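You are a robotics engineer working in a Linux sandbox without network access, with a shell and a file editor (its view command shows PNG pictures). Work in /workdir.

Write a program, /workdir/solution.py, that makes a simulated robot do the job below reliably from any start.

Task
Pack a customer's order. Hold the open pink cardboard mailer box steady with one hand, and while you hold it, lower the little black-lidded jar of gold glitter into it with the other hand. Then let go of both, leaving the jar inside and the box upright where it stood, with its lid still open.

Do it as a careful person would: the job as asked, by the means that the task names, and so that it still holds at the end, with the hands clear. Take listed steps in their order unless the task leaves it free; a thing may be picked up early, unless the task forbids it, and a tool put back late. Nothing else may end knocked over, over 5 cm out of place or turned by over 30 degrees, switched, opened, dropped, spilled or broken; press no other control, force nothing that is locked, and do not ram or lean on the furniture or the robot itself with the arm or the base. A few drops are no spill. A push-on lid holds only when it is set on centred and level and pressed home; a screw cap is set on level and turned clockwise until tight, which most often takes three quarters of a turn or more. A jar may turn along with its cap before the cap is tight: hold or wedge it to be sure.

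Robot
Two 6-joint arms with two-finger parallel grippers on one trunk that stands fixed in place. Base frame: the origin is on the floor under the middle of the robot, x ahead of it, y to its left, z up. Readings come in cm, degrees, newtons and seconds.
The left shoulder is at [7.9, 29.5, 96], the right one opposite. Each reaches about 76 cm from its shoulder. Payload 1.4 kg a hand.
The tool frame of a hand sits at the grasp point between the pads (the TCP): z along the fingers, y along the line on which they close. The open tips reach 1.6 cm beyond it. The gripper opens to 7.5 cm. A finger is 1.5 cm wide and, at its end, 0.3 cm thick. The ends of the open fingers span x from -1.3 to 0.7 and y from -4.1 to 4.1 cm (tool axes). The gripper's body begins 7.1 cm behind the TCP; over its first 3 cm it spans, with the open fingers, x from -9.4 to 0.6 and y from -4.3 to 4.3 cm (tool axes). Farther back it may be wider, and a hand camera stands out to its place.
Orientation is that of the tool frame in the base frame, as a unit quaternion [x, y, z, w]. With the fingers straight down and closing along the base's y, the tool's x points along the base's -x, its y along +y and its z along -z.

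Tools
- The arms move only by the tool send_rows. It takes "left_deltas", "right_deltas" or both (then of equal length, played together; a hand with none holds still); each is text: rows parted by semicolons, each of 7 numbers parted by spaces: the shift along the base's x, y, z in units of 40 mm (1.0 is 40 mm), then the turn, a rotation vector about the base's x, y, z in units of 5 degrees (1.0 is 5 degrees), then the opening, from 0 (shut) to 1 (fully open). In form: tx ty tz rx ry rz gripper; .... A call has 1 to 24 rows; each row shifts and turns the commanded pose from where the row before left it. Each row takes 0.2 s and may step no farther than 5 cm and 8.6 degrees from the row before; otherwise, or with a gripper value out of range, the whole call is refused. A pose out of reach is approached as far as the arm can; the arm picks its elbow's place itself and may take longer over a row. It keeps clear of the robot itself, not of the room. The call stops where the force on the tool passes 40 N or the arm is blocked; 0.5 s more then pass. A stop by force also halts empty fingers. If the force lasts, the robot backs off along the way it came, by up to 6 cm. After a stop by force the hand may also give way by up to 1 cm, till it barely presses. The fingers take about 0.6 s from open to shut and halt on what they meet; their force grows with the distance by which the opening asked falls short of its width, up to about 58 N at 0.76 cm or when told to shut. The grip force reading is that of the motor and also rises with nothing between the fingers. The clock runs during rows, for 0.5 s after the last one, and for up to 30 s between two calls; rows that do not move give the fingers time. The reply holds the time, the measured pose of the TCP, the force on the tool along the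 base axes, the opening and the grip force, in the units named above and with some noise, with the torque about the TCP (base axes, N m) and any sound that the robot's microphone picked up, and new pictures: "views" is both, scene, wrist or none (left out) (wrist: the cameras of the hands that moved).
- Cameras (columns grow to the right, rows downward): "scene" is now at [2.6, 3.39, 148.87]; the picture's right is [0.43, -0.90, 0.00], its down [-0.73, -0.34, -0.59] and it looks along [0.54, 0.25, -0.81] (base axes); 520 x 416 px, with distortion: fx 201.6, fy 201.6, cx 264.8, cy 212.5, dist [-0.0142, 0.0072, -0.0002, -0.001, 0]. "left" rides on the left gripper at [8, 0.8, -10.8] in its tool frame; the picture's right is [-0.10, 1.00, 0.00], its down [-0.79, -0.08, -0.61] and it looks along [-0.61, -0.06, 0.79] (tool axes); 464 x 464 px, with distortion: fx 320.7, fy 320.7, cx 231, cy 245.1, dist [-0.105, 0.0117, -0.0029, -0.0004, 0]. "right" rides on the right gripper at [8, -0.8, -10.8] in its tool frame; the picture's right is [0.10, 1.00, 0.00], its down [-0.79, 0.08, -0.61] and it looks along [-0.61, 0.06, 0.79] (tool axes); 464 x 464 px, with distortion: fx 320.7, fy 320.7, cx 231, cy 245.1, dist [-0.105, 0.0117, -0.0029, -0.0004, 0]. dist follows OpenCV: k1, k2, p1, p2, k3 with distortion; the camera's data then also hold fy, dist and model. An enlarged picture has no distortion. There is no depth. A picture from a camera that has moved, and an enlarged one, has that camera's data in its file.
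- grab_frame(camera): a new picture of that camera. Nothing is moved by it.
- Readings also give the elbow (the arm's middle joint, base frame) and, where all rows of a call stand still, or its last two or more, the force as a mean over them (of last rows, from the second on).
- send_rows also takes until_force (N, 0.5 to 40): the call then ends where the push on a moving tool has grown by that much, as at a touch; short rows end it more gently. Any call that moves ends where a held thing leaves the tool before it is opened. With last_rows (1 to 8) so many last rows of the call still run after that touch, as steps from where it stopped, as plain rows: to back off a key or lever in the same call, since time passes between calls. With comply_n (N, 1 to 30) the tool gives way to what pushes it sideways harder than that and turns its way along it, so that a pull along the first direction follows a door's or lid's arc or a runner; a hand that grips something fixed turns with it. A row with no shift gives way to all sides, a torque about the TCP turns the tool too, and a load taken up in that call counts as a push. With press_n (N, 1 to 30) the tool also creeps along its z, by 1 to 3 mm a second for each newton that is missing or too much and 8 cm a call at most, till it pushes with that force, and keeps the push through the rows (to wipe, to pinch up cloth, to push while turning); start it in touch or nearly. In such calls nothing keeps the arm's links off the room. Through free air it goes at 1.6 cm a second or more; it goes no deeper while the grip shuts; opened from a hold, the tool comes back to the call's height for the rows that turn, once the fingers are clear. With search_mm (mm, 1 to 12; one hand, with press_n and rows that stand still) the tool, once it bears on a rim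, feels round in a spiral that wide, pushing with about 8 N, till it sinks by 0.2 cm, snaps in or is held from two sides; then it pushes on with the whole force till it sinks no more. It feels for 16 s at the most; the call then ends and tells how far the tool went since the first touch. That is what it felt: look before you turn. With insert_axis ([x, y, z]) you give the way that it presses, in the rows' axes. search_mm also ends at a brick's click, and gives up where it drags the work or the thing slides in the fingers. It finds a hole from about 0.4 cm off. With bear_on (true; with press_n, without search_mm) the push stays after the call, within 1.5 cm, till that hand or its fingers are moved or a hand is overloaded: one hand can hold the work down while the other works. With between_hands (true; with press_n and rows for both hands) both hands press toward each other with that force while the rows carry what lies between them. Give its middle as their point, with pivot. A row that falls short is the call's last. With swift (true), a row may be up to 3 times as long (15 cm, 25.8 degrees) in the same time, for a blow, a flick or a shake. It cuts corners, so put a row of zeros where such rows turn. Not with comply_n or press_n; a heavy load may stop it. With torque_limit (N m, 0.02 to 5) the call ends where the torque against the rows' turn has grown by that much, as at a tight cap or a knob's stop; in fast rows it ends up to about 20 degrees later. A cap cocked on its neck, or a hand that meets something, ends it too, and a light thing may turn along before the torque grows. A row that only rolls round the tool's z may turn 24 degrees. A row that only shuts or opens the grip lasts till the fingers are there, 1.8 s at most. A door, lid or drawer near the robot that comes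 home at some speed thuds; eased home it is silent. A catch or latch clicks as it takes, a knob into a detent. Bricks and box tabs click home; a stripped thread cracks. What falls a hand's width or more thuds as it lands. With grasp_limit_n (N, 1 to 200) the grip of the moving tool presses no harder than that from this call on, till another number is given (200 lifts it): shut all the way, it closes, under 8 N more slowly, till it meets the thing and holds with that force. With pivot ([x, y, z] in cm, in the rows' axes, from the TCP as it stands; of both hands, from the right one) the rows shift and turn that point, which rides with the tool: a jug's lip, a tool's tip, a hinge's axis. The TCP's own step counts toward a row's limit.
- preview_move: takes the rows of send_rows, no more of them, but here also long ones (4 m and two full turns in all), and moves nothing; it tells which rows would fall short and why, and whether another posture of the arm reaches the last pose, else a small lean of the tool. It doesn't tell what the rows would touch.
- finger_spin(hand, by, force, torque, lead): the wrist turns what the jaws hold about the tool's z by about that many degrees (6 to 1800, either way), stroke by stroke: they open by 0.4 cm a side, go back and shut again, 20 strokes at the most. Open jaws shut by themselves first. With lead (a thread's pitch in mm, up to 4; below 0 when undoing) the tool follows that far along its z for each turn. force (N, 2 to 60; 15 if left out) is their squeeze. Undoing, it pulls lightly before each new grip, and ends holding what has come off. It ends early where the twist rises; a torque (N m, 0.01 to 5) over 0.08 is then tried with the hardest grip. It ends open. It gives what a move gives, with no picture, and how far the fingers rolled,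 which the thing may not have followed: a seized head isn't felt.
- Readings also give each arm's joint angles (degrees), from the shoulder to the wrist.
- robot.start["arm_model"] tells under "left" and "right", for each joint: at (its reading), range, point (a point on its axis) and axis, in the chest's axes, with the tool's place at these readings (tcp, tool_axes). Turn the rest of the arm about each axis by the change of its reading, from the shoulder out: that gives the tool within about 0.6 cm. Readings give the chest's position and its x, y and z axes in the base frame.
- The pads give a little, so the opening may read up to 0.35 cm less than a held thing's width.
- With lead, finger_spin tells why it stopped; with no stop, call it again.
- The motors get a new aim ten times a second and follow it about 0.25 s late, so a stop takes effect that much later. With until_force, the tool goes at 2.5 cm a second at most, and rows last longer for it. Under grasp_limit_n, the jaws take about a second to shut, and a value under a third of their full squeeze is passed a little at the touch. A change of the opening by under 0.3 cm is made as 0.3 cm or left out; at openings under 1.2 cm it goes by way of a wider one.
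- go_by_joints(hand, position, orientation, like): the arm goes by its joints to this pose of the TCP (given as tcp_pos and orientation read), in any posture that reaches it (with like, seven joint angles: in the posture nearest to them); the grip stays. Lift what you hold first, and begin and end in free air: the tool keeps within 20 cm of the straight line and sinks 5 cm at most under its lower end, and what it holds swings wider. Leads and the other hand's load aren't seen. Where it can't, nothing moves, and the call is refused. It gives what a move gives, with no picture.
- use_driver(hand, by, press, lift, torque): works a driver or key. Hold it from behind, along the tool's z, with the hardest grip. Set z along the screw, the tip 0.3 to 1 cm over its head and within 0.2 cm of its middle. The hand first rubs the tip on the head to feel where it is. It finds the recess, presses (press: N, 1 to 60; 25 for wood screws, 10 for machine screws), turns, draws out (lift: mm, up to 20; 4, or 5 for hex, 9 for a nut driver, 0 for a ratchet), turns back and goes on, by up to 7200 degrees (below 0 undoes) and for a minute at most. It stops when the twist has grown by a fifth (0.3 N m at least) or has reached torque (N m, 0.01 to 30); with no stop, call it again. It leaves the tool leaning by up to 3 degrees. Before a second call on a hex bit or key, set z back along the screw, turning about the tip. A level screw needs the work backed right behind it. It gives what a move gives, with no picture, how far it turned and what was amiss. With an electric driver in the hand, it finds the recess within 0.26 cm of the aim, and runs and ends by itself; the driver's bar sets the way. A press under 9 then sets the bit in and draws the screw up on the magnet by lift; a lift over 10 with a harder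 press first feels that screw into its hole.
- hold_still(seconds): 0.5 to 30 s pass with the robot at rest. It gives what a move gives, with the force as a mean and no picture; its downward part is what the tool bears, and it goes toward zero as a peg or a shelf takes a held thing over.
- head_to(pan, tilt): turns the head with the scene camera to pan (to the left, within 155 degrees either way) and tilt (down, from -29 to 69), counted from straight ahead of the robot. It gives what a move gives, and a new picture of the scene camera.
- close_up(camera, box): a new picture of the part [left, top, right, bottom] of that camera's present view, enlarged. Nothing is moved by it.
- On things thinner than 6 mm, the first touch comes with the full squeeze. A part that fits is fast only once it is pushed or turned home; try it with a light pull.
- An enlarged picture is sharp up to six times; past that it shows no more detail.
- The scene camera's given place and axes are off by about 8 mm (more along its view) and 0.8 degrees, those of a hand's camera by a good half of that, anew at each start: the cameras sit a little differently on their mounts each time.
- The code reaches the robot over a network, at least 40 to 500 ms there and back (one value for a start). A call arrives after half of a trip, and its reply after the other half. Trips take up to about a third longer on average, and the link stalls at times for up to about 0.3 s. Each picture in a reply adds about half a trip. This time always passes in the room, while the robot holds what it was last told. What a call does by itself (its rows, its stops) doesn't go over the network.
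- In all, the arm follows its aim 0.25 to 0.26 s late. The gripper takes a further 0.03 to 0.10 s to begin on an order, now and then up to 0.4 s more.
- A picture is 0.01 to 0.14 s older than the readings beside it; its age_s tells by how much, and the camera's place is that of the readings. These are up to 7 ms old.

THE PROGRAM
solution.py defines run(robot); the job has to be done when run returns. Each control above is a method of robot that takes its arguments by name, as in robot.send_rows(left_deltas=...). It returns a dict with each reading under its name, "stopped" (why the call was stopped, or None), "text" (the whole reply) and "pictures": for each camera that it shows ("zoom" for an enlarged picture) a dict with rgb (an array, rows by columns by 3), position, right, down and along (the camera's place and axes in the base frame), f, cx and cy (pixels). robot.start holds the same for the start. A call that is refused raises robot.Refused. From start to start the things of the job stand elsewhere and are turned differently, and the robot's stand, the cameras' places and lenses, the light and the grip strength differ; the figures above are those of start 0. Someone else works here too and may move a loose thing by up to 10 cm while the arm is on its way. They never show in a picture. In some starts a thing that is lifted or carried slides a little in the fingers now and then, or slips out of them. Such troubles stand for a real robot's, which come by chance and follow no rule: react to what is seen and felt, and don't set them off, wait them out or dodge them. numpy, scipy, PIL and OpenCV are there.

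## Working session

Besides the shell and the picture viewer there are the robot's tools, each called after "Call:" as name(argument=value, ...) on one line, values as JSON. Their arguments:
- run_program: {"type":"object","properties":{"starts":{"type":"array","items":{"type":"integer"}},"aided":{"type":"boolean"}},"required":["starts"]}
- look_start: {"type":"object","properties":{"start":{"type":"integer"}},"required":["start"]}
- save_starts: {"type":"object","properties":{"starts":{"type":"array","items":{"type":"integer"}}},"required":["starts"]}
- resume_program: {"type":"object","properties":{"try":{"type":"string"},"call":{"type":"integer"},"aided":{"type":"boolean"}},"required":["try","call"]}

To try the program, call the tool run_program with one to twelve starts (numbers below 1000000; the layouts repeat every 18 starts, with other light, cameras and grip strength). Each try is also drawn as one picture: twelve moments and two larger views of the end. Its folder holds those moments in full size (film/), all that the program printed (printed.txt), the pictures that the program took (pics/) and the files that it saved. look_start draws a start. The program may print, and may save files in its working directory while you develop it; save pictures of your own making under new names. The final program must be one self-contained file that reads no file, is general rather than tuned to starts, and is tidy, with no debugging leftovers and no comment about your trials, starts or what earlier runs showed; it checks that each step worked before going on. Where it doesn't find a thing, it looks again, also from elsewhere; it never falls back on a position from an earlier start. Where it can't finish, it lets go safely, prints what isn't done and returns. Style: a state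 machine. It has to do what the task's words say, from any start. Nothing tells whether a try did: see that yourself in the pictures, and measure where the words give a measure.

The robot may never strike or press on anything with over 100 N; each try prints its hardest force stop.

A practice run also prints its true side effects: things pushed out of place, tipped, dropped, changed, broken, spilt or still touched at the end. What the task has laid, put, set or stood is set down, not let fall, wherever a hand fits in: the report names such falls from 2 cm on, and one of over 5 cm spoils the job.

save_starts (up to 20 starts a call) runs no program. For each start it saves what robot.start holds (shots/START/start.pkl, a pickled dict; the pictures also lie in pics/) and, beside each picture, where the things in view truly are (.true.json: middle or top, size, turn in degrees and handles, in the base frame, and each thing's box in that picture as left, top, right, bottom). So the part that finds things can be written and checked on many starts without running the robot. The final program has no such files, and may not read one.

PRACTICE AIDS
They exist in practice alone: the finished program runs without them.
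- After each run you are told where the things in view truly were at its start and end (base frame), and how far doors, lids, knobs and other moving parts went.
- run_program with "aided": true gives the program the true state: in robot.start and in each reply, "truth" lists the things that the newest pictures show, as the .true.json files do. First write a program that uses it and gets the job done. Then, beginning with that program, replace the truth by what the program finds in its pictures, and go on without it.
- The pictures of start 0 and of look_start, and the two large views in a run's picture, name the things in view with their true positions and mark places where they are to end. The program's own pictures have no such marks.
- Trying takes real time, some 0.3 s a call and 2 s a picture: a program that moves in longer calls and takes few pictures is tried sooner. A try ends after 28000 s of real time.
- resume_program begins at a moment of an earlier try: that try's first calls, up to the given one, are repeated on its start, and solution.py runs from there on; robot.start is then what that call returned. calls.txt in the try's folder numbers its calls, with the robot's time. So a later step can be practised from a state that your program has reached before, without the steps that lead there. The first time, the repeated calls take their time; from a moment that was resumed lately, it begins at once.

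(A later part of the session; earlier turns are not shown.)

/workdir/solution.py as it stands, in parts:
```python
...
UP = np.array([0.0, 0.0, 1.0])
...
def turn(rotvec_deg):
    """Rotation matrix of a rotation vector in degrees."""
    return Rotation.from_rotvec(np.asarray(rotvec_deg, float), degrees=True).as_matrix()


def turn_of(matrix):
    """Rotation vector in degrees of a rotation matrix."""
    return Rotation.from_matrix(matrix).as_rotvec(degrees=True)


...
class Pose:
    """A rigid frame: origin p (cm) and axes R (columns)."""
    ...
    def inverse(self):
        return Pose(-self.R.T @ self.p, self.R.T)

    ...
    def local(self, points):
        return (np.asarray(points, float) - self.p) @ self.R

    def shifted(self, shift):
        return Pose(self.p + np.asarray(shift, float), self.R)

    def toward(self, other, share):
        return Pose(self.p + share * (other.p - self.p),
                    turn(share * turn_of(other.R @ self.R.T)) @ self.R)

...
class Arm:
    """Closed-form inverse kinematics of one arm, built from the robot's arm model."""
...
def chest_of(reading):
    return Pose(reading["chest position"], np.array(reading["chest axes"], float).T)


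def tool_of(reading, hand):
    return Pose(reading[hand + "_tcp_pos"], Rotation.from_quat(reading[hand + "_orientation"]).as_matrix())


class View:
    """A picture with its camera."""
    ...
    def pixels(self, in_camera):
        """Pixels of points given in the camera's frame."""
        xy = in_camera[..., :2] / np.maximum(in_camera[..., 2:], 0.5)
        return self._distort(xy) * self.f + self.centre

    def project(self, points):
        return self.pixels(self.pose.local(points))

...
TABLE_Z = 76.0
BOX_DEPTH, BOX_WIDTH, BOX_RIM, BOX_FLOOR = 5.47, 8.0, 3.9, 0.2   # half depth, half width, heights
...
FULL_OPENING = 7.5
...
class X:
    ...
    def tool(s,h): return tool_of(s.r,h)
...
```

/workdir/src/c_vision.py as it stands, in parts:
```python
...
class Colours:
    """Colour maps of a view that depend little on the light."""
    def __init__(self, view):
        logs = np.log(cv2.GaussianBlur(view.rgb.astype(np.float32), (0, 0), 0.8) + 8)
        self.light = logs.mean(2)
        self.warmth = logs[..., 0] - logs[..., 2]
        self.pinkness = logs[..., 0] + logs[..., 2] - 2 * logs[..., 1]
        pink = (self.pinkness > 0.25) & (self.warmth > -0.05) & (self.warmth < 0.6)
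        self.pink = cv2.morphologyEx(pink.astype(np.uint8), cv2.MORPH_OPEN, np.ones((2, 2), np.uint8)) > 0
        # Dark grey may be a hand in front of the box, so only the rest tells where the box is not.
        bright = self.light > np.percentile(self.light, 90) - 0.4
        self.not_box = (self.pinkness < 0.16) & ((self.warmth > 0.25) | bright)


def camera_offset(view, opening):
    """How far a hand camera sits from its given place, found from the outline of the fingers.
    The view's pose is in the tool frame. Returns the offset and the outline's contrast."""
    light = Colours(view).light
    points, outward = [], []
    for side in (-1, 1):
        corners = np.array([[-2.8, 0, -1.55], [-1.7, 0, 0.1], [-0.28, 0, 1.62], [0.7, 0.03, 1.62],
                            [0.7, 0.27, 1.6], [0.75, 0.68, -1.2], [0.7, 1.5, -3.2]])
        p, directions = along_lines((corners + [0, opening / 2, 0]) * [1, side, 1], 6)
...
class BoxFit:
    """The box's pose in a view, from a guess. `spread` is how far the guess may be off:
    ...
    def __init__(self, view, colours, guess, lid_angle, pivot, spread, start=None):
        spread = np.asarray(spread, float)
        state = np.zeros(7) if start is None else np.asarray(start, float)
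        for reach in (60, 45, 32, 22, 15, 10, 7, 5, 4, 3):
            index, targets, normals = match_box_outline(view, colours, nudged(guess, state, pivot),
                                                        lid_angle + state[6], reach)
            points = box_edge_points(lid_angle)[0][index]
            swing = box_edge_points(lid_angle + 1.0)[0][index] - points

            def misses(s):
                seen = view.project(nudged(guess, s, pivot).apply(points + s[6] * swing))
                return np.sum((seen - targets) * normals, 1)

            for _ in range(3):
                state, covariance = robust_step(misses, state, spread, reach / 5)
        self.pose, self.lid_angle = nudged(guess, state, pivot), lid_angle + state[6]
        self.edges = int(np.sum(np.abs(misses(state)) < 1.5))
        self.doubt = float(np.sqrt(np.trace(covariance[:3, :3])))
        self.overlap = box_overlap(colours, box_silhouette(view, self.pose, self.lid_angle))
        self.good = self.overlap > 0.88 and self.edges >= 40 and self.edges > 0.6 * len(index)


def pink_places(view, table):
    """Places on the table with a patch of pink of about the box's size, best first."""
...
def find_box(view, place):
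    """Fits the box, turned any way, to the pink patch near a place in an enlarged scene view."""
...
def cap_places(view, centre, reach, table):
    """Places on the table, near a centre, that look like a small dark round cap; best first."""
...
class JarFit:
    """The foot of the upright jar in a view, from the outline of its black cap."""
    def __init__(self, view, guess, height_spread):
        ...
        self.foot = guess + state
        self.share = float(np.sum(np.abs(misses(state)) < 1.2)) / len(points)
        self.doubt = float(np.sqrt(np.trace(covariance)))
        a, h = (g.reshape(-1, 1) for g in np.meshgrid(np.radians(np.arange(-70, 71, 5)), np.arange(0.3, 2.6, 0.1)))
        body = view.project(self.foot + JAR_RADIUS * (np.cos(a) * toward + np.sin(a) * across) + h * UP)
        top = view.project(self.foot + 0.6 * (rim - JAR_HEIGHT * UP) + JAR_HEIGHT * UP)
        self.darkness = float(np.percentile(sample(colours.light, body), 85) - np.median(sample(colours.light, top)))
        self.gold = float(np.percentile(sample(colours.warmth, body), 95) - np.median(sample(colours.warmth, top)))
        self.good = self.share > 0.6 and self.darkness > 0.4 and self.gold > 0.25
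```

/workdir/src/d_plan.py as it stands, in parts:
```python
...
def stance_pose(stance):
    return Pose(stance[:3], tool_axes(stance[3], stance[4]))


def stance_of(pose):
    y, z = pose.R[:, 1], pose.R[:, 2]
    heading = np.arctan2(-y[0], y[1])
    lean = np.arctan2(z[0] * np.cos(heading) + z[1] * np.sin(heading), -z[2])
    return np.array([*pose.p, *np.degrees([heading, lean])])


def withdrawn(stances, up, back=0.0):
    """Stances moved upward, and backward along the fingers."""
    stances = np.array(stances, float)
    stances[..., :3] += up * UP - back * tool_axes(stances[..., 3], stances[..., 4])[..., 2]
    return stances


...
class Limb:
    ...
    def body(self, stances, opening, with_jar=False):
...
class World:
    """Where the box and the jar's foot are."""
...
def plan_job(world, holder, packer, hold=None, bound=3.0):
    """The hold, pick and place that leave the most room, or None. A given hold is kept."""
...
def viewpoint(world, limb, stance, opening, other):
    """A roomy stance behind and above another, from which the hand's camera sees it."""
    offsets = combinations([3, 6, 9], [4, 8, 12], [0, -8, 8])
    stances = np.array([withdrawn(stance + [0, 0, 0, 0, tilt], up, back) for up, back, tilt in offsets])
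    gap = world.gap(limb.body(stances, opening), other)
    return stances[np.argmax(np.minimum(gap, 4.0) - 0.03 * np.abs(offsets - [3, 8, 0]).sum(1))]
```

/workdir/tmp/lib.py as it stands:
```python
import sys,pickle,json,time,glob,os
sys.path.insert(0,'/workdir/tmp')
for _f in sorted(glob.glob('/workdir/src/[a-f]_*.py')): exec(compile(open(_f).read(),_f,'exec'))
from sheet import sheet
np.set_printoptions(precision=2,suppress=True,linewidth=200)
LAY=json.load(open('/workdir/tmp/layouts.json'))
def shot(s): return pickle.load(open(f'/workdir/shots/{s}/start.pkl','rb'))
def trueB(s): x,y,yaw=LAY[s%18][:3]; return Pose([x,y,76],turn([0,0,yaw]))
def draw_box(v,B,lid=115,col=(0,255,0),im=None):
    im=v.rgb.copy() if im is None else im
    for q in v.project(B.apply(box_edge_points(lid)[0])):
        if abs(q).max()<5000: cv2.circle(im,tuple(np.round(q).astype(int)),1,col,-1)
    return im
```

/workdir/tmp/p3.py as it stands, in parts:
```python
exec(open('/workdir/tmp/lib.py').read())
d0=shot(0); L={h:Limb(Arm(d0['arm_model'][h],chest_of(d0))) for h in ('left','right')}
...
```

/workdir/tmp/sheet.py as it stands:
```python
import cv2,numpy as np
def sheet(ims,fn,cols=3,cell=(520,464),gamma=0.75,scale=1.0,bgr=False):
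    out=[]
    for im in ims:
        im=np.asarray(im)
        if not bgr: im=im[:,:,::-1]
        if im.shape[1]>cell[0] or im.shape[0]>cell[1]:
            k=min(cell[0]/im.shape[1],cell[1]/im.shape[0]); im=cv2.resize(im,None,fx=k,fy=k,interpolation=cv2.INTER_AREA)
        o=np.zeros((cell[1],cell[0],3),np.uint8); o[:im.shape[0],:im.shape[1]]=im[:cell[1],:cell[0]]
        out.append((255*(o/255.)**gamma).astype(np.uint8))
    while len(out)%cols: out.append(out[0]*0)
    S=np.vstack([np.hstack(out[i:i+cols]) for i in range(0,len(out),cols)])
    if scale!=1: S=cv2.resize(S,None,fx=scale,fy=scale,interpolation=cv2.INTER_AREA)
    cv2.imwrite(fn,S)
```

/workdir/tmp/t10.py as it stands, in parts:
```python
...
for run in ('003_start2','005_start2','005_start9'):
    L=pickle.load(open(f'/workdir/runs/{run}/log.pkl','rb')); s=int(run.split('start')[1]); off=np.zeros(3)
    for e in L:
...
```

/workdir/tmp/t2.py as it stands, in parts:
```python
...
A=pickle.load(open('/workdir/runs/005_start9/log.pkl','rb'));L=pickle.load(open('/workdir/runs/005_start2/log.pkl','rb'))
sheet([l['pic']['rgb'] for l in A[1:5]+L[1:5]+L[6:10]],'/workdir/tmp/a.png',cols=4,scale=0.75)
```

```bash
cd /workdir && cat > src/e_robot.py <<'EOF'


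# ---------------------------------------------------------------- robot

FAST, STEADY, SLOW = 3.0, 1.6, 0.8      # cm a row
TURN_PER_CM = 2.4                       # degrees that count as one cm of a row
ROWS_A_CALL = 24


class Trouble(Exception):
    """A step did not work."""


class Rig:
    """The robot with its latest readings."""

    def __init__(self, robot):
        self.robot, self.reading = robot, robot.start
        self.left, self.right = Hand(self, "left"), Hand(self, "right")

    def send(self, rows, **options):
        """Plays rows, given by hand, and tells whether they ran to their end."""
        for first in range(0, max(map(len, rows.values())), ROWS_A_CALL):
            deltas = {hand.name + "_deltas": "; ".join(" ".join(f"{value:.4f}" for value in row)
                                                       for row in its_rows[first:first + ROWS_A_CALL])
                      for hand, its_rows in rows.items()}
            self.reading = self.robot.send_rows(**deltas, **options)
            if self.reading["stopped"]:
                return False
        return True

    def head_view(self, pan, tilt):
        self.reading = self.robot.head_to(pan=pan, tilt=tilt)
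        return View(self.reading["pictures"]["scene"])

    def enlarged(self, view, place, reach):
        """An enlarged scene view of what lies within reach (cm) of a place."""
        half = np.minimum(reach * view.f[0] / view.pose.local(place)[2] * np.array([1.25, 1.0]), view.size / 2)
        middle = np.clip(view.project(place), half, view.size - half)
        box = [int(value) for value in (*(middle - half), *(middle + half))]
        return View(self.robot.close_up(camera="scene", box=box)["pictures"]["zoom"])


class Hand(Limb):
    """A hand that moves to true poses, and learns from its camera where it truly is."""

    def __init__(self, rig, name):
        start = rig.robot.start
        super().__init__(Arm(start["arm_model"][name], chest_of(start)))
        self.rig, self.name, self.opening = rig, name, start[name + "_grip_width"]
        self.mount = tool_of(start, name).inverse() @ View(start["pictures"][name]).pose
        self.camera_shift, self.camera_contrast = np.zeros(3), 0.0

    def corrected(self, read):
        return Pose(read.p + self.shift, read.R @ self.twist)

    @property
    def pose(self):
        return self.corrected(tool_of(self.rig.reading, self.name))

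    @property
    def stance(self):
        return stance_of(self.pose)

    @property
    def width(self):
        return self.rig.reading[self.name + "_grip_width"]

    def present_body(self):
        return self.body(self.stance, self.width)

    def rows_through(self, poses, pace):
        """Evenly paced rows from the present pose through the given ones."""
        poses = [self.pose, *poses]
        gaps = np.array([a.gap(b) for a, b in zip(poses, poses[1:])])
        marks = np.r_[0, np.cumsum(np.maximum(gaps[:, 0], gaps[:, 1] / TURN_PER_CM) + 1e-6)]
        stops = np.interp(np.linspace(0, marks[-1], int(marks[-1] / pace) + 2), marks, np.arange(len(poses)))
        legs = np.minimum(stops.astype(int), len(poses) - 2)
        path = [poses[leg].toward(poses[leg + 1], stop - leg) for leg, stop in zip(legs, stops)]
        return [[*(b.p - a.p) / 4, *turn_of(b.R @ a.R.T) / 5, min(self.opening / FULL_OPENING, 1.0)]
                for a, b in zip(path, path[1:])]

    def follow(self, stances, pace, **options):
        poses = [stance_pose(stance) for stance in stances]
        if not self.rig.send({self: self.rows_through(poses, pace)}, **options):
            raise Trouble(f"the {self.name} hand was stopped: {self.rig.reading['stopped']}")
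        distance, angle = self.pose.gap(poses[-1])
        if distance > 3.0 or angle > 10.0:
            raise Trouble(f"the {self.name} hand fell short by {distance:.1f} cm")

    def settle(self, stance, tolerance=0.25):
        """Takes out what the soft joints leave of the way to a stance."""
        for _ in range(3):
            distance, angle = self.pose.gap(stance_pose(stance))
            if distance < tolerance and angle < 1.5:
                return
            self.follow([stance], SLOW)

    def feel_down(self, stance, force):
        """Goes slowly to a stance below, or to a touch. Returns the height that is left."""
        for _ in range(3):
            before = self.pose.p[2]
            if self.rig.send({self: self.rows_through([stance_pose(stance)], SLOW)}, until_force=force):
                break
            if before - self.pose.p[2] < 0.15 or self.pose.p[2] - stance[2] < 0.5:
                break
        return self.pose.p[2] - stance[2]

    def grip(self, opening, **options):
        self.opening = opening
        self.rig.send({self: [[0, 0, 0, 0, 0, 0, opening / FULL_OPENING]]}, **options)

    def view(self, picture=None):
        """A picture of the hand's camera, placed as truly as is known."""
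        view = View(picture or self.rig.robot.grab_frame(camera=self.name)["pictures"][self.name])
        view.tool = self.corrected(view.pose @ self.mount.inverse())
        if self.width > FULL_OPENING - 0.2:
            view.pose = self.mount
            shift, contrast = camera_offset(view, FULL_OPENING)
            if contrast > max(self.camera_contrast, 0.5):
                self.camera_shift, self.camera_contrast = shift, contrast
        view.pose = view.tool @ self.mount.shifted(self.camera_shift)
        return view

    def learn(self, view, error):
        """Takes in that what the view shows truly lies at `error` times where it seemed."""
        true = error @ view.tool
        self.shift = self.shift + true.p - view.tool.p
        self.twist = self.twist @ view.tool.R.T @ true.R
EOF
cat > src/f_job.py <<'EOF'


# ---------------------------------------------------------------- the job

PARKS = ({"left": (26, 44, 100, 20, 10), "right": (26, -44, 100, -20, 10)},
         {"left": (14, 56, 102, 60, 10), "right": (14, -56, 102, -60, 10)})
HEAD_TURNS = ((0, 55), (-45, 55), (45, 55))
BOX_GRIP_FORCE, JAR_GRIP_FORCE, TOUCH_FORCE = 10, 25, 9
TROUBLES_ALLOWED = 8


class State(Enum):
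    SURVEY = auto()
    PLAN = auto()
    HOLD_BOX = auto()
    SIGHT_BOX = auto()
    PLAN_PACKING = auto()
    PICK_JAR = auto()
    CARRY_JAR = auto()
    LOWER_JAR = auto()
    LET_GO = auto()
    CHECK = auto()
    RECOVER = auto()
    GIVE_UP = auto()
    END = auto()


class Job:
    def __init__(self, robot):
        self.rig = Rig(robot)
        self.holder, self.packer = self.rig.left, self.rig.right
        self.world = self.plan = None
        self.troubles = 0

    def run(self):
        state = State.SURVEY
        while state is not State.END:
            try:
                state = getattr(self, state.name.lower())()
            except (Trouble, self.rig.robot.Refused) as trouble:
                print(f"{state.name}: {trouble}")
                self.troubles += 1
                if state is State.GIVE_UP:
                    return
                state = State.RECOVER if self.troubles <= TROUBLES_ALLOWED else State.GIVE_UP

    # ------------------------------------------------------------ states

    def survey(self):
        """Finds the box and the jar with the head's camera, with the arms out of the way."""
        first = self.world is None
        for park in PARKS:
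            self.park(park)
            box = jar = None
            for pan, tilt in HEAD_TURNS:
                view = self.rig.head_view(pan, tilt)
                box = box or self.box_in_scene(view)
                jar = box and self.jar_in_scene(view, box.pose)
                if jar:
                    self.world = World(Pose(box.pose.p, turn([0, 0, box.pose.yaw])), box.lid_angle, jar.foot)
                    if first:
                        for hand in (self.holder, self.packer):
                            self.locate(hand, hand.view(self.rig.robot.start["pictures"][hand.name]), 1.5, 4.0)
                    return State.PLAN
        raise Trouble("the jar is not to be seen" if box else "the box is not to be seen")

    def plan_(self):
        self.plan = None
        for holder, packer in ((self.rig.left, self.rig.right), (self.rig.right, self.rig.left)):
            plan = plan_job(self.world, holder, packer, bound=self.plan.cost - 0.2 if self.plan else 3.0)
            if plan:
                self.plan, self.holder, self.packer = plan, holder, packer
        if not self.plan:
            raise Trouble("there is no room for both hands at the box")
        return State.HOLD_BOX

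    def hold_box(self):
        """Comes down on the box's wall, guided by the hand's camera, and pinches it."""
        hand, hold = self.holder, self.plan.hold
        hover = withdrawn(hold, HOLD_HOVER)
        hand.opening = HOLD_OPENING
        self.travel(hand, viewpoint(self.world, hand, hover, hand.opening, self.packer.present_body()))
        self.sight(hand, 1.5, 4.0)
        hand.follow([hover], STEADY)
        self.sight(hand, 0.6, 1.5)
        hand.settle(hover)
        if hand.feel_down(hold, TOUCH_FORCE) > 1.0:
            raise Trouble("the fingers met something on their way down to the box")
        self.sight(hand, 0.3, 1.0)
        hand.settle(hold)
        hand.grip(0, grasp_limit_n=BOX_GRIP_FORCE)
        self.check_hold()
        return State.SIGHT_BOX

    def sight_box(self):
        """Lets the packing hand learn from the box where it truly is."""
        hand = self.packer
        over = withdrawn(self.plan.place, CARRY_LIFT)
        hand.opening = FULL_OPENING
        self.travel(hand, viewpoint(self.world, hand, over, hand.opening, self.holder.present_body()))
        self.sight(hand, 1.5, 4.0)
        return State.PLAN_PACKING

    def plan_packing(self):
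        plan = plan_job(self.world, self.holder, self.packer, self.holder.stance)
        if not plan:
            raise Trouble("the jar can't be packed with the box held this way")
        self.plan = plan
        return State.PICK_JAR

    def pick_jar(self):
        """Comes down on the jar, guided by the hand's camera, and grips it."""
        hand, pick = self.packer, self.plan.pick.copy()
        hand.opening = GRIP_OPENING
        self.travel(hand, viewpoint(self.world, hand, withdrawn(pick, 3), hand.opening, self.holder.present_body()))
        for reach in (14, 14):
            if not self.spot_jar(reach):
                raise Trouble("the jar is not where it was")
            if np.linalg.norm(self.world.jar[:2] - self.plan.pick[:2]) > 2.5:
                return State.PLAN_PACKING
            pick[:2] = self.world.jar[:2]
            hand.settle(withdrawn(pick, 4))
        if hand.feel_down(pick, TOUCH_FORCE) > 1.0:
            raise Trouble("the fingers met something on their way down to the jar")
        hand.settle(pick)
        hand.view()
        hand.grip(0, grasp_limit_n=JAR_GRIP_FORCE)
        self.check_jar_held()
        hand.view()
        self.grip_height = hand.pose.p[2] - self.world.table
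        return State.CARRY_JAR

    def carry_jar(self):
        hand = self.packer
        hand.follow([withdrawn(hand.stance, CARRY_LIFT)], STEADY)
        self.check_jar_held()
        hand.settle(withdrawn(np.r_[hand.stance[:2], self.plan.pick[2:]], CARRY_LIFT), 0.4)
        hand.view()
        self.travel(hand, withdrawn(self.plan.place, CARRY_LIFT), with_jar=True)
        self.check_jar_held()
        return State.LOWER_JAR

    def lower_jar(self):
        hand, place = self.packer, self.plan.place.copy()
        self.check_hold()
        self.sight(hand, 0.6, 1.5)
        hand.settle(withdrawn(place, CARRY_LIFT))
        place[2] = self.world.table + BOX_FLOOR + self.grip_height
        hand.follow([withdrawn(place, 2.5)], SLOW)
        self.sight(hand, 0.3, 1.0)
        self.check_jar_held()
        if hand.feel_down(withdrawn(place, -0.4), TOUCH_FORCE) > 2.0:
            raise Trouble("the jar met something on its way down into the box")
        hand.view()
        return State.LET_GO

    def let_go(self):
        """Lets go of the jar, then of the box, and takes both hands away."""
        self.packer.grip(RELEASE_OPENING)
        self.packer.view()
        self.back_off(self.packer)
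        self.packer.view()
        self.holder.grip(HOLD_OPENING)
        self.back_off(self.holder)
        return State.CHECK

    def check(self):
        self.park(PARKS[0])
        view = self.rig.head_view(*HEAD_TURNS[0])
        box = self.box_in_scene(view)
        print("Done.")
        return State.END

    def recover(self):
        for hand in (self.packer, self.holder):
            hand.grip(max(HOLD_OPENING, min(hand.width + 1.4, FULL_OPENING)))
            if self.world:
                self.back_off(hand)
        return State.SURVEY

    def give_up(self):
        print("Not done: the jar is not packed.")
        self.recover()
        self.park(PARKS[0])
        return State.END

    # ------------------------------------------------------------ looking

    def box_in_scene(self, view):
        for place in pink_places(view, TABLE_Z)[:3]:
            fit = find_box(self.rig.enlarged(view, place, 17), place)
            if fit and fit.good:
                return fit
        return None

    def jar_in_scene(self, view, box):
        for place in cap_places(view, box.p, 45, box.p[2])[:6]:
            fit = JarFit(self.rig.enlarged(view, place + 2 * UP, 12), place, 0.1)
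            if fit.good:
                return fit
        return None

    def fit_box(self, hand, view, shift, angle):
        colours = Colours(view)
        other = self.other(hand).present_body()
        colours.disregard(view, other.centres[0], other.radii + 0.7)
        if hand is self.packer and hand.opening == 0:
            colours.disregard(view, [view.tool.p - 0.8 * UP], [3.3])
        return BoxFit(view, colours, self.world.box, self.world.lid_angle, view.tool.p, [shift] * 3 + [angle] * 3 + [0.5])

    def locate(self, hand, view, shift, angle):
        """Learns where a hand is from its view of the box, if the box is seen within a few times the
        given shift and angle of where it should be."""
        fit = self.fit_box(hand, view, shift, angle)
        error = self.world.box @ fit.pose.inverse()
        distance, turned = view.tool.gap(error @ view.tool)
        if not fit.good or distance > 1.0 + 1.5 * shift or turned > 3.0 + 1.5 * angle:
            return False
        hand.learn(view, error)
        return True

    def sight(self, hand, shift, angle):
        if not self.locate(hand, hand.view(), shift, angle):
            raise Trouble("the box is not where it was")

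    def spot_jar(self, reach):
        """Finds the jar anew with the packing hand's camera."""
        view = self.packer.view()
        for place in [self.world.jar, *cap_places(view, self.world.jar, reach, self.world.table)[:4]]:
            fit = JarFit(view, place, 0.5)
            if fit.good:
                self.world.jar = np.r_[fit.foot[:2], self.world.table]
                self.packer.shift[2] += self.world.table - fit.foot[2]
                return True
        return False

    def check_hold(self):
        """Sees that the box's wall is between the holding fingers, and where the box now is."""
        view = self.holder.view()
        fit = self.fit_box(self.holder, view, 0.6, 1.5)
        x, y, z = np.abs(fit.pose.local(view.tool.p))
        if not fit.good or abs(min(BOX_DEPTH - x, BOX_WIDTH - y)) > 1.2 or z > BOX_RIM + 0.4 or self.holder.width > 2.6:
            raise Trouble("the box is not between the fingers")
        self.world.box = Pose([*fit.pose.p[:2], self.world.table], turn([0, 0, fit.pose.yaw]))

    def check_jar_held(self):
        if not 3.4 < self.packer.width < 4.8:
            raise Trouble("the jar is not between the fingers")

    # ------------------------------------------------------------ moving

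    def other(self, hand):
        return self.packer if hand is self.holder else self.holder

    def travel(self, hand, goal, with_jar=False):
        route, gap = plan_route(self.world, hand, hand.stance, np.array(goal, float), max(hand.opening, hand.width),
                                self.other(hand).present_body(), with_jar)
        if gap < -0.3:
            raise Trouble(f"the {hand.name} hand has no free way")
        hand.follow(route, STEADY if with_jar else FAST)

    def back_off(self, hand):
        """Draws a hand straight up from the table, and back along its fingers."""
        height = hand.pose.p[2] - self.world.table
        if height < 12:
            clear = withdrawn(hand.stance, max(7.5 - height, 0))
            hand.follow([clear], SLOW)
            hand.follow([viewpoint(self.world, hand, clear, hand.opening, self.other(hand).present_body())], STEADY)

    def park(self, park):
        for hand in (self.packer, self.holder):
            goal = np.array(park[hand.name], float)
            if hand.pose.gap(stance_pose(goal))[0] > 3:
                hand.opening = FULL_OPENING
                if self.world:
                    self.travel(hand, goal)
                else:
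                    hand.follow([goal], FAST)


def run(robot):
    Job(robot).run()
EOF
python3 - <<'EOF'
p='/workdir/src/f_job.py'; s=open(p).read()
s=s.replace("    PLAN = auto()","    PLAN_ALL = auto()").replace("return State.PLAN\n","return State.PLAN_ALL\n").replace("def plan_(self)","def plan_all(self)")
open(p,'w').write(s)
p='/workdir/src/c_vision.py'; s=open(p).read()
s=s.replace('''        self.not_box = (self.pinkness < 0.16) & ((self.warmth > 0.25) | bright)
''','''        self.not_box = (self.pinkness < 0.16) & ((self.warmth > 0.25) | bright)

    def disregard(self, view, centres, radii):
        """Takes what these spheres cover as telling nothing about where the box ends."""
        covered = np.zeros(self.light.shape, np.uint8)
        for centre, radius in zip(view.pose.local(centres), radii):
            if centre[2] > radius + 1 and np.abs(centre[:2]).max() < 1.3 * centre[2]:
                cv2.circle(covered, tuple(int(value) for value in view.pixels(centre)),
                           int(view.f[0] * radius / centre[2]), 1, -1)
        self.not_box &= covered == 0
''')
s=s.replace("self.good = self.overlap > 0.88","self.good = self.overlap > 0.82").replace("self.gold > 0.25","self.gold > 0.15")
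open(p,'w').write(s)
EOF
cat > src/z_debug.py <<'EOF'


# ---------------------------------------------------------------- practice-only logging
import pickle as _pickle, time as _time
np.set_printoptions(precision=2, suppress=True, linewidth=220)
_D = dict(truth={}, log=[], state="", job=None, lines=[])
def _say(*a): _D["lines"].append(" ".join(str(x) for x in a))
class _Spy:
    def __init__(s, robot):
        s._r = robot; s.start = robot.start; s.Refused = robot.Refused; s.n = 0; s._take(robot.start)
    def _take(s, r):
        for t in r.get("truth") or []: _D["truth"][t["name"]] = t
    def __getattr__(s, name):
        f = getattr(s._r, name)
        def g(**k):
            r = f(**k); s._take(r); s.n += 1
            if name == "send_rows":
                h = "left" if "left_deltas" in k else "right"; rows = k[h + "_deltas"].split(";")
                tot = np.array([[float(v) for v in x.split()] for x in rows]).sum(0)
                _say("  #%d %.1fs %s n=%d d=%s r=%s %s -> %s w=%.2f g=%.0f F=%s %s" % (s.n, r["clock"], h[0], len(rows), tot[:3] * 4, (tot[3:6] * 5).round(1),
                     {a: b for a, b in k.items() if "deltas" not in a} or "", np.array(r[h + "_tcp_pos"]), r[h + "_grip_width"], r[h + "_grasp_force"], np.array(r[h + "_wrist_force"]).round(0), r["stopped"] or ""))
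                for l in r["text"].split("\n"):
                    if "reach" in l or "sound" in l or "short" in l: _say("     !", l)
            for cam, pic in (r.get("pictures") or {}).items():
                job = _D["job"]
                _D["log"].append(dict(n=s.n, state=_D["state"], cam=cam, pic=pic, truth=dict(_D["truth"]),
                                      r={a: b for a, b in job.rig.reading.items() if a not in ("pictures", "text", "arm_model", "truth")}))
            return r
        return g
def _wrap(cls, name, after):
    f = getattr(cls, name)
    def g(self, *a, **k):
        r = f(self, *a, **k); after(self, r, *a, **k); return r
    setattr(cls, name, g)
def _tb():
    t = _D["truth"].get("mailer box"); j = _D["truth"].get("glitter jar")
    return "truth box %s %s/%s jar %s/%s" % (t and t["centre"], t and t["yaw"], t and t["tilt"], j and j["centre"], j and j["tilt"])
def _view_after(self, v, *a, **k):
    if not a and not k: _D["log"][-1].update(pose=(v.pose.p, v.pose.R), tool=(v.tool.p, v.tool.R), world=_D["job"].world and (_D["job"].world.box.p, _D["job"].world.box.R, _D["job"].world.jar.copy()))
_wrap(Hand, "view", _view_after)
def _fit_after(self, fit, hand, view, *a):
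    e = self.world.box @ fit.pose.inverse(); T = e @ view.tool
    _say("  fit", hand.name[0], fit.good, "ov %.2f ed %d db %.2f" % (fit.overlap, fit.edges, fit.doubt), "d", T.p - view.tool.p, turn_of(e.R).round(1), "bias", hand.shift, turn_of(hand.twist).round(1), "cam", hand.camera_shift, "%.2f" % hand.camera_contrast, "at", self.world.box.local(T.p))
    if _D["log"]: _D["log"][-1]["box"] = (fit.pose.p, fit.pose.R, fit.lid_angle)
_wrap(Job, "fit_box", _fit_after)
def _jar_after(self, r, view, guess, *a):
    _say("  jar", self.good, self.foot, "from", np.array(guess), "sh %.2f dk %.2f g %.2f db %.2f" % (self.share, self.darkness, self.gold, self.doubt))
    if _D["log"]: _D["log"][-1].setdefault("jars", []).append((self.foot, self.good))
_wrap(JarFit, "__init__", _jar_after)
_wrap(Job, "box_in_scene", lambda s, f, v: _say("  scene box", f and (f.pose.p, round(f.pose.yaw, 1), round(f.lid_angle, 1), round(f.overlap, 2), f.edges)))
_route = plan_route
def plan_route(*a, **k):
    r = _route(*a, **k); _say("  route gap %.1f to" % r[1], r[0][-1]); return r
def _state(name):
    f = getattr(Job, name)
    def g(self):
        _D["state"] = name; _say(name.upper(), "%.0fs" % self.rig.reading["clock"], _tb())
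        try: r = f(self)
        except Trouble as t: _say("  TROUBLE", t); raise
        if name.startswith("plan") and self.plan: _say("  plan %.2f" % self.plan.cost, self.holder.name, "hold", self.world.box.local(self.plan.hold[:3]), self.plan.hold[3:], "pick", self.plan.pick, "place", self.world.box.local(self.plan.place[:3]), self.plan.place[3:])
        return r
    setattr(Job, name, g)
for _s in State:
    if _s is not State.END: _state(_s.name.lower())
def run(robot):
    job = _D["job"] = Job(_Spy(robot))
    try: job.run()
    finally:
        _say("END %.0fs" % job.rig.reading["clock"], _tb())
        open("trace.txt", "w").write("\n".join(_D["lines"]) + "\n"); _pickle.dump(_D["log"], open("log.pkl", "wb"))
EOF
cat > build.sh <<'EOF'
#!/bin/bash
cd /workdir; cat src/[a-f]_*.py > solution.py
if [ "$1" = debug ]; then cat src/z_debug.py >> solution.py; fi
python3 -m py_compile solution.py && wc -l solution.py
EOF
chmod +x build.sh; ./build.sh debug
```

```text
1189 solution.py
```

Call:
run_program(starts=[0], aided=true)

```text
start 0: the program ran to its end; ended at 237 s after 154 calls; force stops 0; side effects: none; picture: runs/006_start0/film.png
truly, at the start (base frame, cm): mailer box middle [38.0, 14.9, 78.0], turned -172.0 degrees; glitter jar middle [49.0, -8.0, 77.6], turned -90.0 degrees; mailer lid middle [46.0, 16.0, 85.9], turned to 115.0 degrees (shut 0.0, open 115.0); lid middle [49.0, -8.0, 79.1], turned -90.0 degrees; kitchen scale middle [71.0, 16.0, 76.9], turned -90.0 degrees
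truly, at the end (base frame, cm): mailer box middle [37.5, 16.3, 78.0], turned -175.0 degrees; glitter jar middle [49.0, -8.0, 77.6], turned -90.0 degrees; mailer lid middle [45.5, 17.0, 85.9], turned to 115.0 degrees (shut 0.0, open 115.0)
truly, parts that move: mailer lid turns from 0 (shut) to 115 (open) degrees: 115 at the start, 114.9 to 115 on the way, 115 at the end
HOLD_BOX: the box is not between the fingers
HOLD_BOX: the box is not between the fingers
HOLD_BOX: the box is not between the fingers
HOLD_BOX: the box is not between the fingers
HOLD_BOX: the box is not between the fingers
HOLD_BOX: the box is not between the fingers
HOLD_BOX: the box is not between the fingers
HOLD_BOX: the box is not between the fingers
HOLD_BOX: the box is not between the fingers
Not done: the jar is not packed.
```

```bash
cd /workdir && head -40 runs/006_start0/trace.txt; cat > tmp/show.py <<'EOF'
exec(open('/workdir/tmp/lib.py').read())
run=glob.glob('/workdir/runs/%s*'%sys.argv[1])[0]; L=pickle.load(open(run+'/log.pkl','rb'))
lo,hi=(int(sys.argv[2]),int(sys.argv[3])) if len(sys.argv)>3 else (0,999); sc=float(sys.argv[4]) if len(sys.argv)>4 else .7
ims=[]
for e in L:
    if not lo<=e['n']<=hi: continue
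    v=View(e['pic']); im=v.rgb.copy()
    if 'pose' in e: v.pose=Pose(*e['pose'])
    if 'box' in e: draw_box(v,Pose(*e['box'][:2]),e['box'][2],im=im)
    for foot,good in e.get('jars',[]):
        a=np.radians(np.arange(0,360,12))
        for z in (0,3.5):
            for q in v.project(foot+np.c_[2.1*np.cos(a),2.1*np.sin(a),a*0+z]):
                if abs(q).max()<5000: cv2.circle(im,tuple(np.round(q).astype(int)),1,(0,255,255) if good else (255,0,0),-1)
    cv2.putText(im,'%d %s %s'%(e['n'],e['state'],e['cam']),(4,16),0,.55,(255,255,0),2); ims.append(im)
sheet(ims,'/workdir/tmp/a.png',cols=min(len(ims),int(2.9/sc+.5)),cell=(464,464),scale=sc); print(len(ims))
EOF
python3 tmp/show.py 006 0 22
```

```text
SURVEY 0s truth box [38.0, 14.9, 78.0] -172.0/0 jar [49.0, -8.0, 77.6]/0
  #1 3.4s r n=14 d=[ -1.22 -41.04   0.79] r=[ -2.   -9.4 -20.1]  -> [ 25.87 -43.88  99.97] w=7.50 g=0 F=[-4.  4. -4.] 
  #2 5.7s l n=8 d=[-6.37 21.53  0.83] r=[ 2.2 -9.8 20. ]  -> [25.66 43.99 99.86] w=7.50 g=0 F=[2. 0. 2.] 
  scene box (array([36.76, 14.12, 76.1 ]), np.float64(-171.7), np.float64(115.3), np.float64(0.99), 233)
  jar True [47.74 -8.7  76.09] from [47.76 -8.38 76.1 ] sh 1.00 dk 1.25 g 0.52 db 0.12
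  fit l True ov 0.99 ed 140 db 0.32 d [-0.99 -0.65  0.18] [ 1.8 -0.1  1.4] bias [0. 0. 0.] [0. 0. 0.] cam [-0.44  0.04  0.7 ] 0.82 at [ 4.21 -8.38 23.25]
  fit r False ov 0.99 ed 38 db 1.27 d [-0.83 -1.91 -0.15] [-2.4  3.4 -2.7] bias [0. 0. 0.] [0. 0. 0.] cam [-0.23  0.22 -0.05] 0.87 at [12.99 17.3  22.95]
PLAN_ALL 7s truth box [38.0, 14.9, 78.0] -172.0/0 jar [49.0, -8.0, 77.6]/0
  plan 0.26 left hold [ 1.2  -7.92  3.5 ] [ 8.26 30.  ] pick [ 47.74  -8.7   78.59 100.    35.  ] place [0.  4.6 2.7] [100.  35.]
HOLD_BOX 7s truth box [38.0, 14.9, 78.0] -172.0/0 jar [49.0, -8.0, 77.6]/0
  route gap 5.8 to [30.47 21.21 93.53  8.26 30.  ]
  #6 14.1s l n=8 d=[  5.79 -22.14  -6.5 ] r=[  3.6 -20.  -13.7]  -> [31.75 21.66 93.74] w=4.99 g=0 F=[ 3. -0.  3.] 
  fit l True ov 1.00 ed 128 db 0.17 d [-0.45 -0.24 -0.01] [ 0.3 -0.9  0.6] bias [-0.99 -0.65  0.18] [-1.8 -0.1 -1.4] cam [-0.44  0.04  0.7 ] 0.82 at [ 5.46 -7.55 17.8 ]
  #8 16.4s l n=7 d=[  4.12   1.02 -10.31] r=[ 0.1  1.4 -0. ]  -> [35.92 22.88 83.36] w=4.99 g=0 F=[-2. -1.  2.] 
  fit l True ov 0.99 ed 71 db 0.18 d [0.12 0.08 0.14] [-0.1  0.7 -0.5] bias [-1.44 -0.89  0.17] [-2.2 -1.  -1.8] cam [-0.44  0.04  0.7 ] 0.82 at [ 1.01 -8.19  7.55]
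  #10 17.5s l n=1 d=[-0.17 -0.28 -0.07] r=[-0.1 -0.7 -0.2]  -> [35.79 22.68 83.13] w=4.99 g=0 F=[1. 1. 2.] 
  #11 19.7s l n=5 d=[-0.04 -0.08 -3.84] r=[-0.1 -0.4  0.2] {'until_force': 9} -> [35.8  22.55 79.55] w=4.99 g=0 F=[0. 0. 3.] 
  fit l True ov 0.99 ed 58 db 0.14 d [ 0.06  0.18 -0.03] [-0.1  0.1  0.1] bias [-1.32 -0.82  0.31] [-2.  -0.4 -1.4] cam [-0.44  0.04  0.7 ] 0.82 at [ 1.09 -8.02  3.75]
  #13 20.8s l n=1 d=[-0.11 -0.13 -0.23] r=[0.2 0.  0.2]  -> [35.67 22.38 79.31] w=4.99 g=0 F=[-0.  0.  2.] 
  #14 25.1s l n=1 d=[0. 0. 0.] r=[0. 0. 0.] {'grasp_limit_n': 10} -> [35.64 22.45 79.17] w=0.26 g=14 F=[-2.  0.  2.] 
  fit l False ov 1.00 ed 30 db 0.30 d [ 0.02 -0.12  0.02] [ 0.1  0.1 -0. ] bias [-1.26 -0.64  0.28] [-1.9 -0.2 -1.5] cam [-0.44  0.04  0.7 ] 0.82 at [ 1.28 -7.84  3.41]
  TROUBLE the box is not between the fingers
RECOVER 25s truth box [38.0, 14.9, 78.0] -172.0/0 jar [49.0, -8.0, 77.6]/0
  #16 26.2s r n=1 d=[0. 0. 0.] r=[0. 0. 0.]  -> [ 25.95 -43.97 100.03] w=7.50 g=0 F=[-2.  1. -1.] 
  #17 27.4s l n=1 d=[0. 0. 0.] r=[0. 0. 0.]  -> [35.54 22.45 79.15] w=5.06 g=0 F=[-1.  0.  1.] 
  #18 29.3s l n=6 d=[0.   0.   4.17] r=[-0.2 -0.   0. ]  -> [35.18 22.51 82.8 ] w=5.06 g=0 F=[ 0.  0. -2.] 
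  #19 31.3s l n=7 d=[-3.64 -0.65 10.42] r=[-0.5 -1.   0. ]  -> [31.8  21.82 93.22] w=5.06 g=0 F=[ 3.  2. -2.] 
SURVEY 31s truth box [38.0, 14.9, 78.0] -172.0/0 jar [49.0, -8.0, 77.6]/0
  route gap 5.5 to [ 26.  44. 100.  20.  10.]
  #20 33.8s l n=9 d=[-4.54 22.82  6.5 ] r=[-4.9 19.7 11.7]  -> [ 27.28  44.6  100.02] w=7.50 g=0 F=[-3. -3. -4.] 
  scene box (array([36.71, 14.17, 76.1 ]), np.float64(-171.8), np.float64(115.3), np.float64(0.99), 231)
  jar True [47.75 -8.7  76.09] from [47.71 -8.33 76.1 ] sh 1.00 dk 1.23 g 0.51 db 0.12
PLAN_ALL 35s truth box [38.0, 14.9, 78.0] -172.0/0 jar [49.0, -8.0, 77.6]/0
  plan 0.26 left hold [ 1.2  -7.92  3.5 ] [ 8.2 30. ] pick [ 47.75  -8.7   78.59 100.    35.  ] place [0.  4.6 2.7] [100.  35.]
HOLD_BOX 35s truth box [38.0, 14.9, 78.0] -172.0/0 jar [49.0, -8.0, 77.6]/0
  route gap 6.1 to [30.44 21.26 93.53  8.2  30.  ]
  #24 40.1s l n=9 d=[  4.42 -22.71  -6.77] r=[  5.  -18.4 -12.4]  -> [31.78 21.97 93.71] w=5.10 g=0 F=[-0.  1.  1.] 
  fit l True ov 0.99 ed 119 db 0.25 d [-0.02 -0.11 -0.05] [ 0.  -0.4 -0. ] bias [-1.26 -0.64  0.28] [-1.9 -0.2 -1.5] cam [-0.44  0.04  0.7 ] 0.82 at [ 5.2  -7.89 17.86]
  #26 42.4s l n=7 d=[  3.9    0.61 -10.34] r=[0.6 0.6 0.8]  -> [35.74 22.26 83.33] w=5.10 g=0 F=[-0. -0.  4.] 
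  fit l True ov 0.99 ed 87 db 0.15 d [ 0.02  0.   -0.01] [-0.2  0.3 -0.3] bias [-1.28 -0.74  0.23] [-1.9 -0.6 -1.5] cam [-0.44  0.04  0.7 ] 0.82 at [ 1.19 -7.58  7.46]
9
```

View /workdir/tmp/a.png

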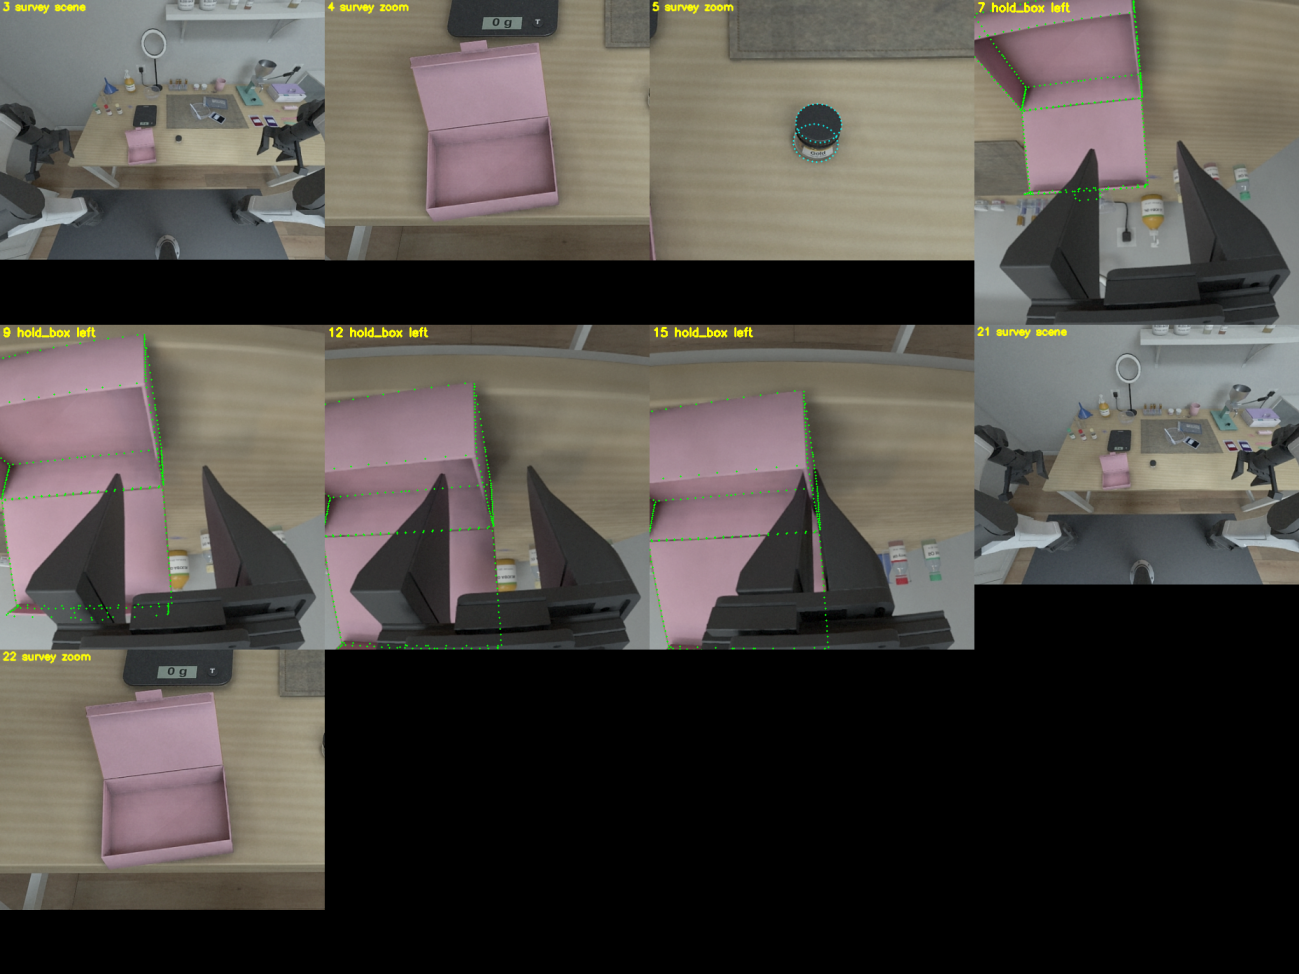

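```bash
cd /workdir && wc -l src/*; sed -i 's/self.edges >= 40 and/self.edges >= 16 and/' src/c_vision.py && ./build.sh debug
```

```text
  182 src/a_geom.py
   49 src/b_shapes.py
  250 src/c_vision.py
  227 src/d_plan.py
  129 src/e_robot.py
  282 src/f_job.py
   39 src/x_move.py
   70 src/z_debug.py
 1228 total
1189 solution.py
```

Call:
run_program(starts=[0,3], aided=true)

```text
start 0: the program ran to its end; ended at 77 s after 55 calls; force stops 0; side effects: none; picture: runs/007_start0/film.png
truly, at the start (base frame, cm): mailer box middle [38.0, 14.9, 78.0], turned -172.0 degrees; glitter jar middle [49.0, -8.0, 77.6], turned -90.0 degrees; mailer lid middle [46.0, 16.0, 85.9], turned to 115.0 degrees (shut 0.0, open 115.0); lid middle [49.0, -8.0, 79.1], turned -90.0 degrees; kitchen scale middle [71.0, 16.0, 76.9], turned -90.0 degrees
truly, at the end (base frame, cm): mailer box middle [38.0, 15.0, 78.0], turned -172.0 degrees; glitter jar middle [38.8, 10.7, 78.0], turned -90.0 degrees; mailer lid middle [46.0, 16.1, 85.9], turned to 115.0 degrees (shut 0.0, open 115.0); lid middle [38.8, 10.7, 79.5], turned -90.0 degrees
truly, parts that move: mailer lid turns from 0 (shut) to 115 (open) degrees: 115 at the start, 115 to 115 on the way, 115 at the end; blue pouch zip turns from 0 (shut) to 70 (open) degrees: -0 at the start, -0 to -0 on the way, -0 at the end; kitchen scale tare button slides from 0 (shut) to 2 (open) mm: -0 at the start, -0 to -0 on the way, -0 at the end
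Done.

start 3: the program ran to its end; ended at 231 s after 153 calls; force stops 0; side effects: none; picture: runs/007_start3/film.png
truly, at the start (base frame, cm): mailer box middle [50.6, 14.1, 78.0], turned -56.0 degrees; glitter jar middle [59.0, -13.0, 77.6], turned -90.0 degrees; mailer lid middle [46.0, 20.8, 85.9], turned to 115.0 degrees (shut 0.0, open 115.0); lid middle [59.0, -13.0, 79.1], turned -90.0 degrees
truly, at the end (base frame, cm): mailer box middle [50.6, 14.1, 78.0], turned -56.0 degrees; glitter jar middle [59.0, -13.0, 77.6], turned -90.0 degrees; mailer lid middle [46.0, 20.8, 85.9], turned to 115.0 degrees (shut 0.0, open 115.0)
truly, parts that move: mailer lid turns from 0 (shut) to 115 (open) degrees: 115 at the start, 115 to 115 on the way, 115 at the end; kitchen scale tare button slides from 0 (shut) to 2 (open) mm: -0 at the start, -0 to -0 on the way, -0 at the end
HOLD_BOX: the fingers met something on their way down to the box
HOLD_BOX: the fingers met something on their way down to the box
HOLD_BOX: the fingers met something on their way down to the box
HOLD_BOX: the fingers met something on their way down to the box
HOLD_BOX: the fingers met something on their way down to the box
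HOLD_BOX: the fingers met something on their way down to the box
HOLD_BOX: the fingers met something on their way down to the box
HOLD_BOX: the fingers met something on their way down to the box
HOLD_BOX: the fingers met something on their way down to the box
Not done: the jar is not packed.
```

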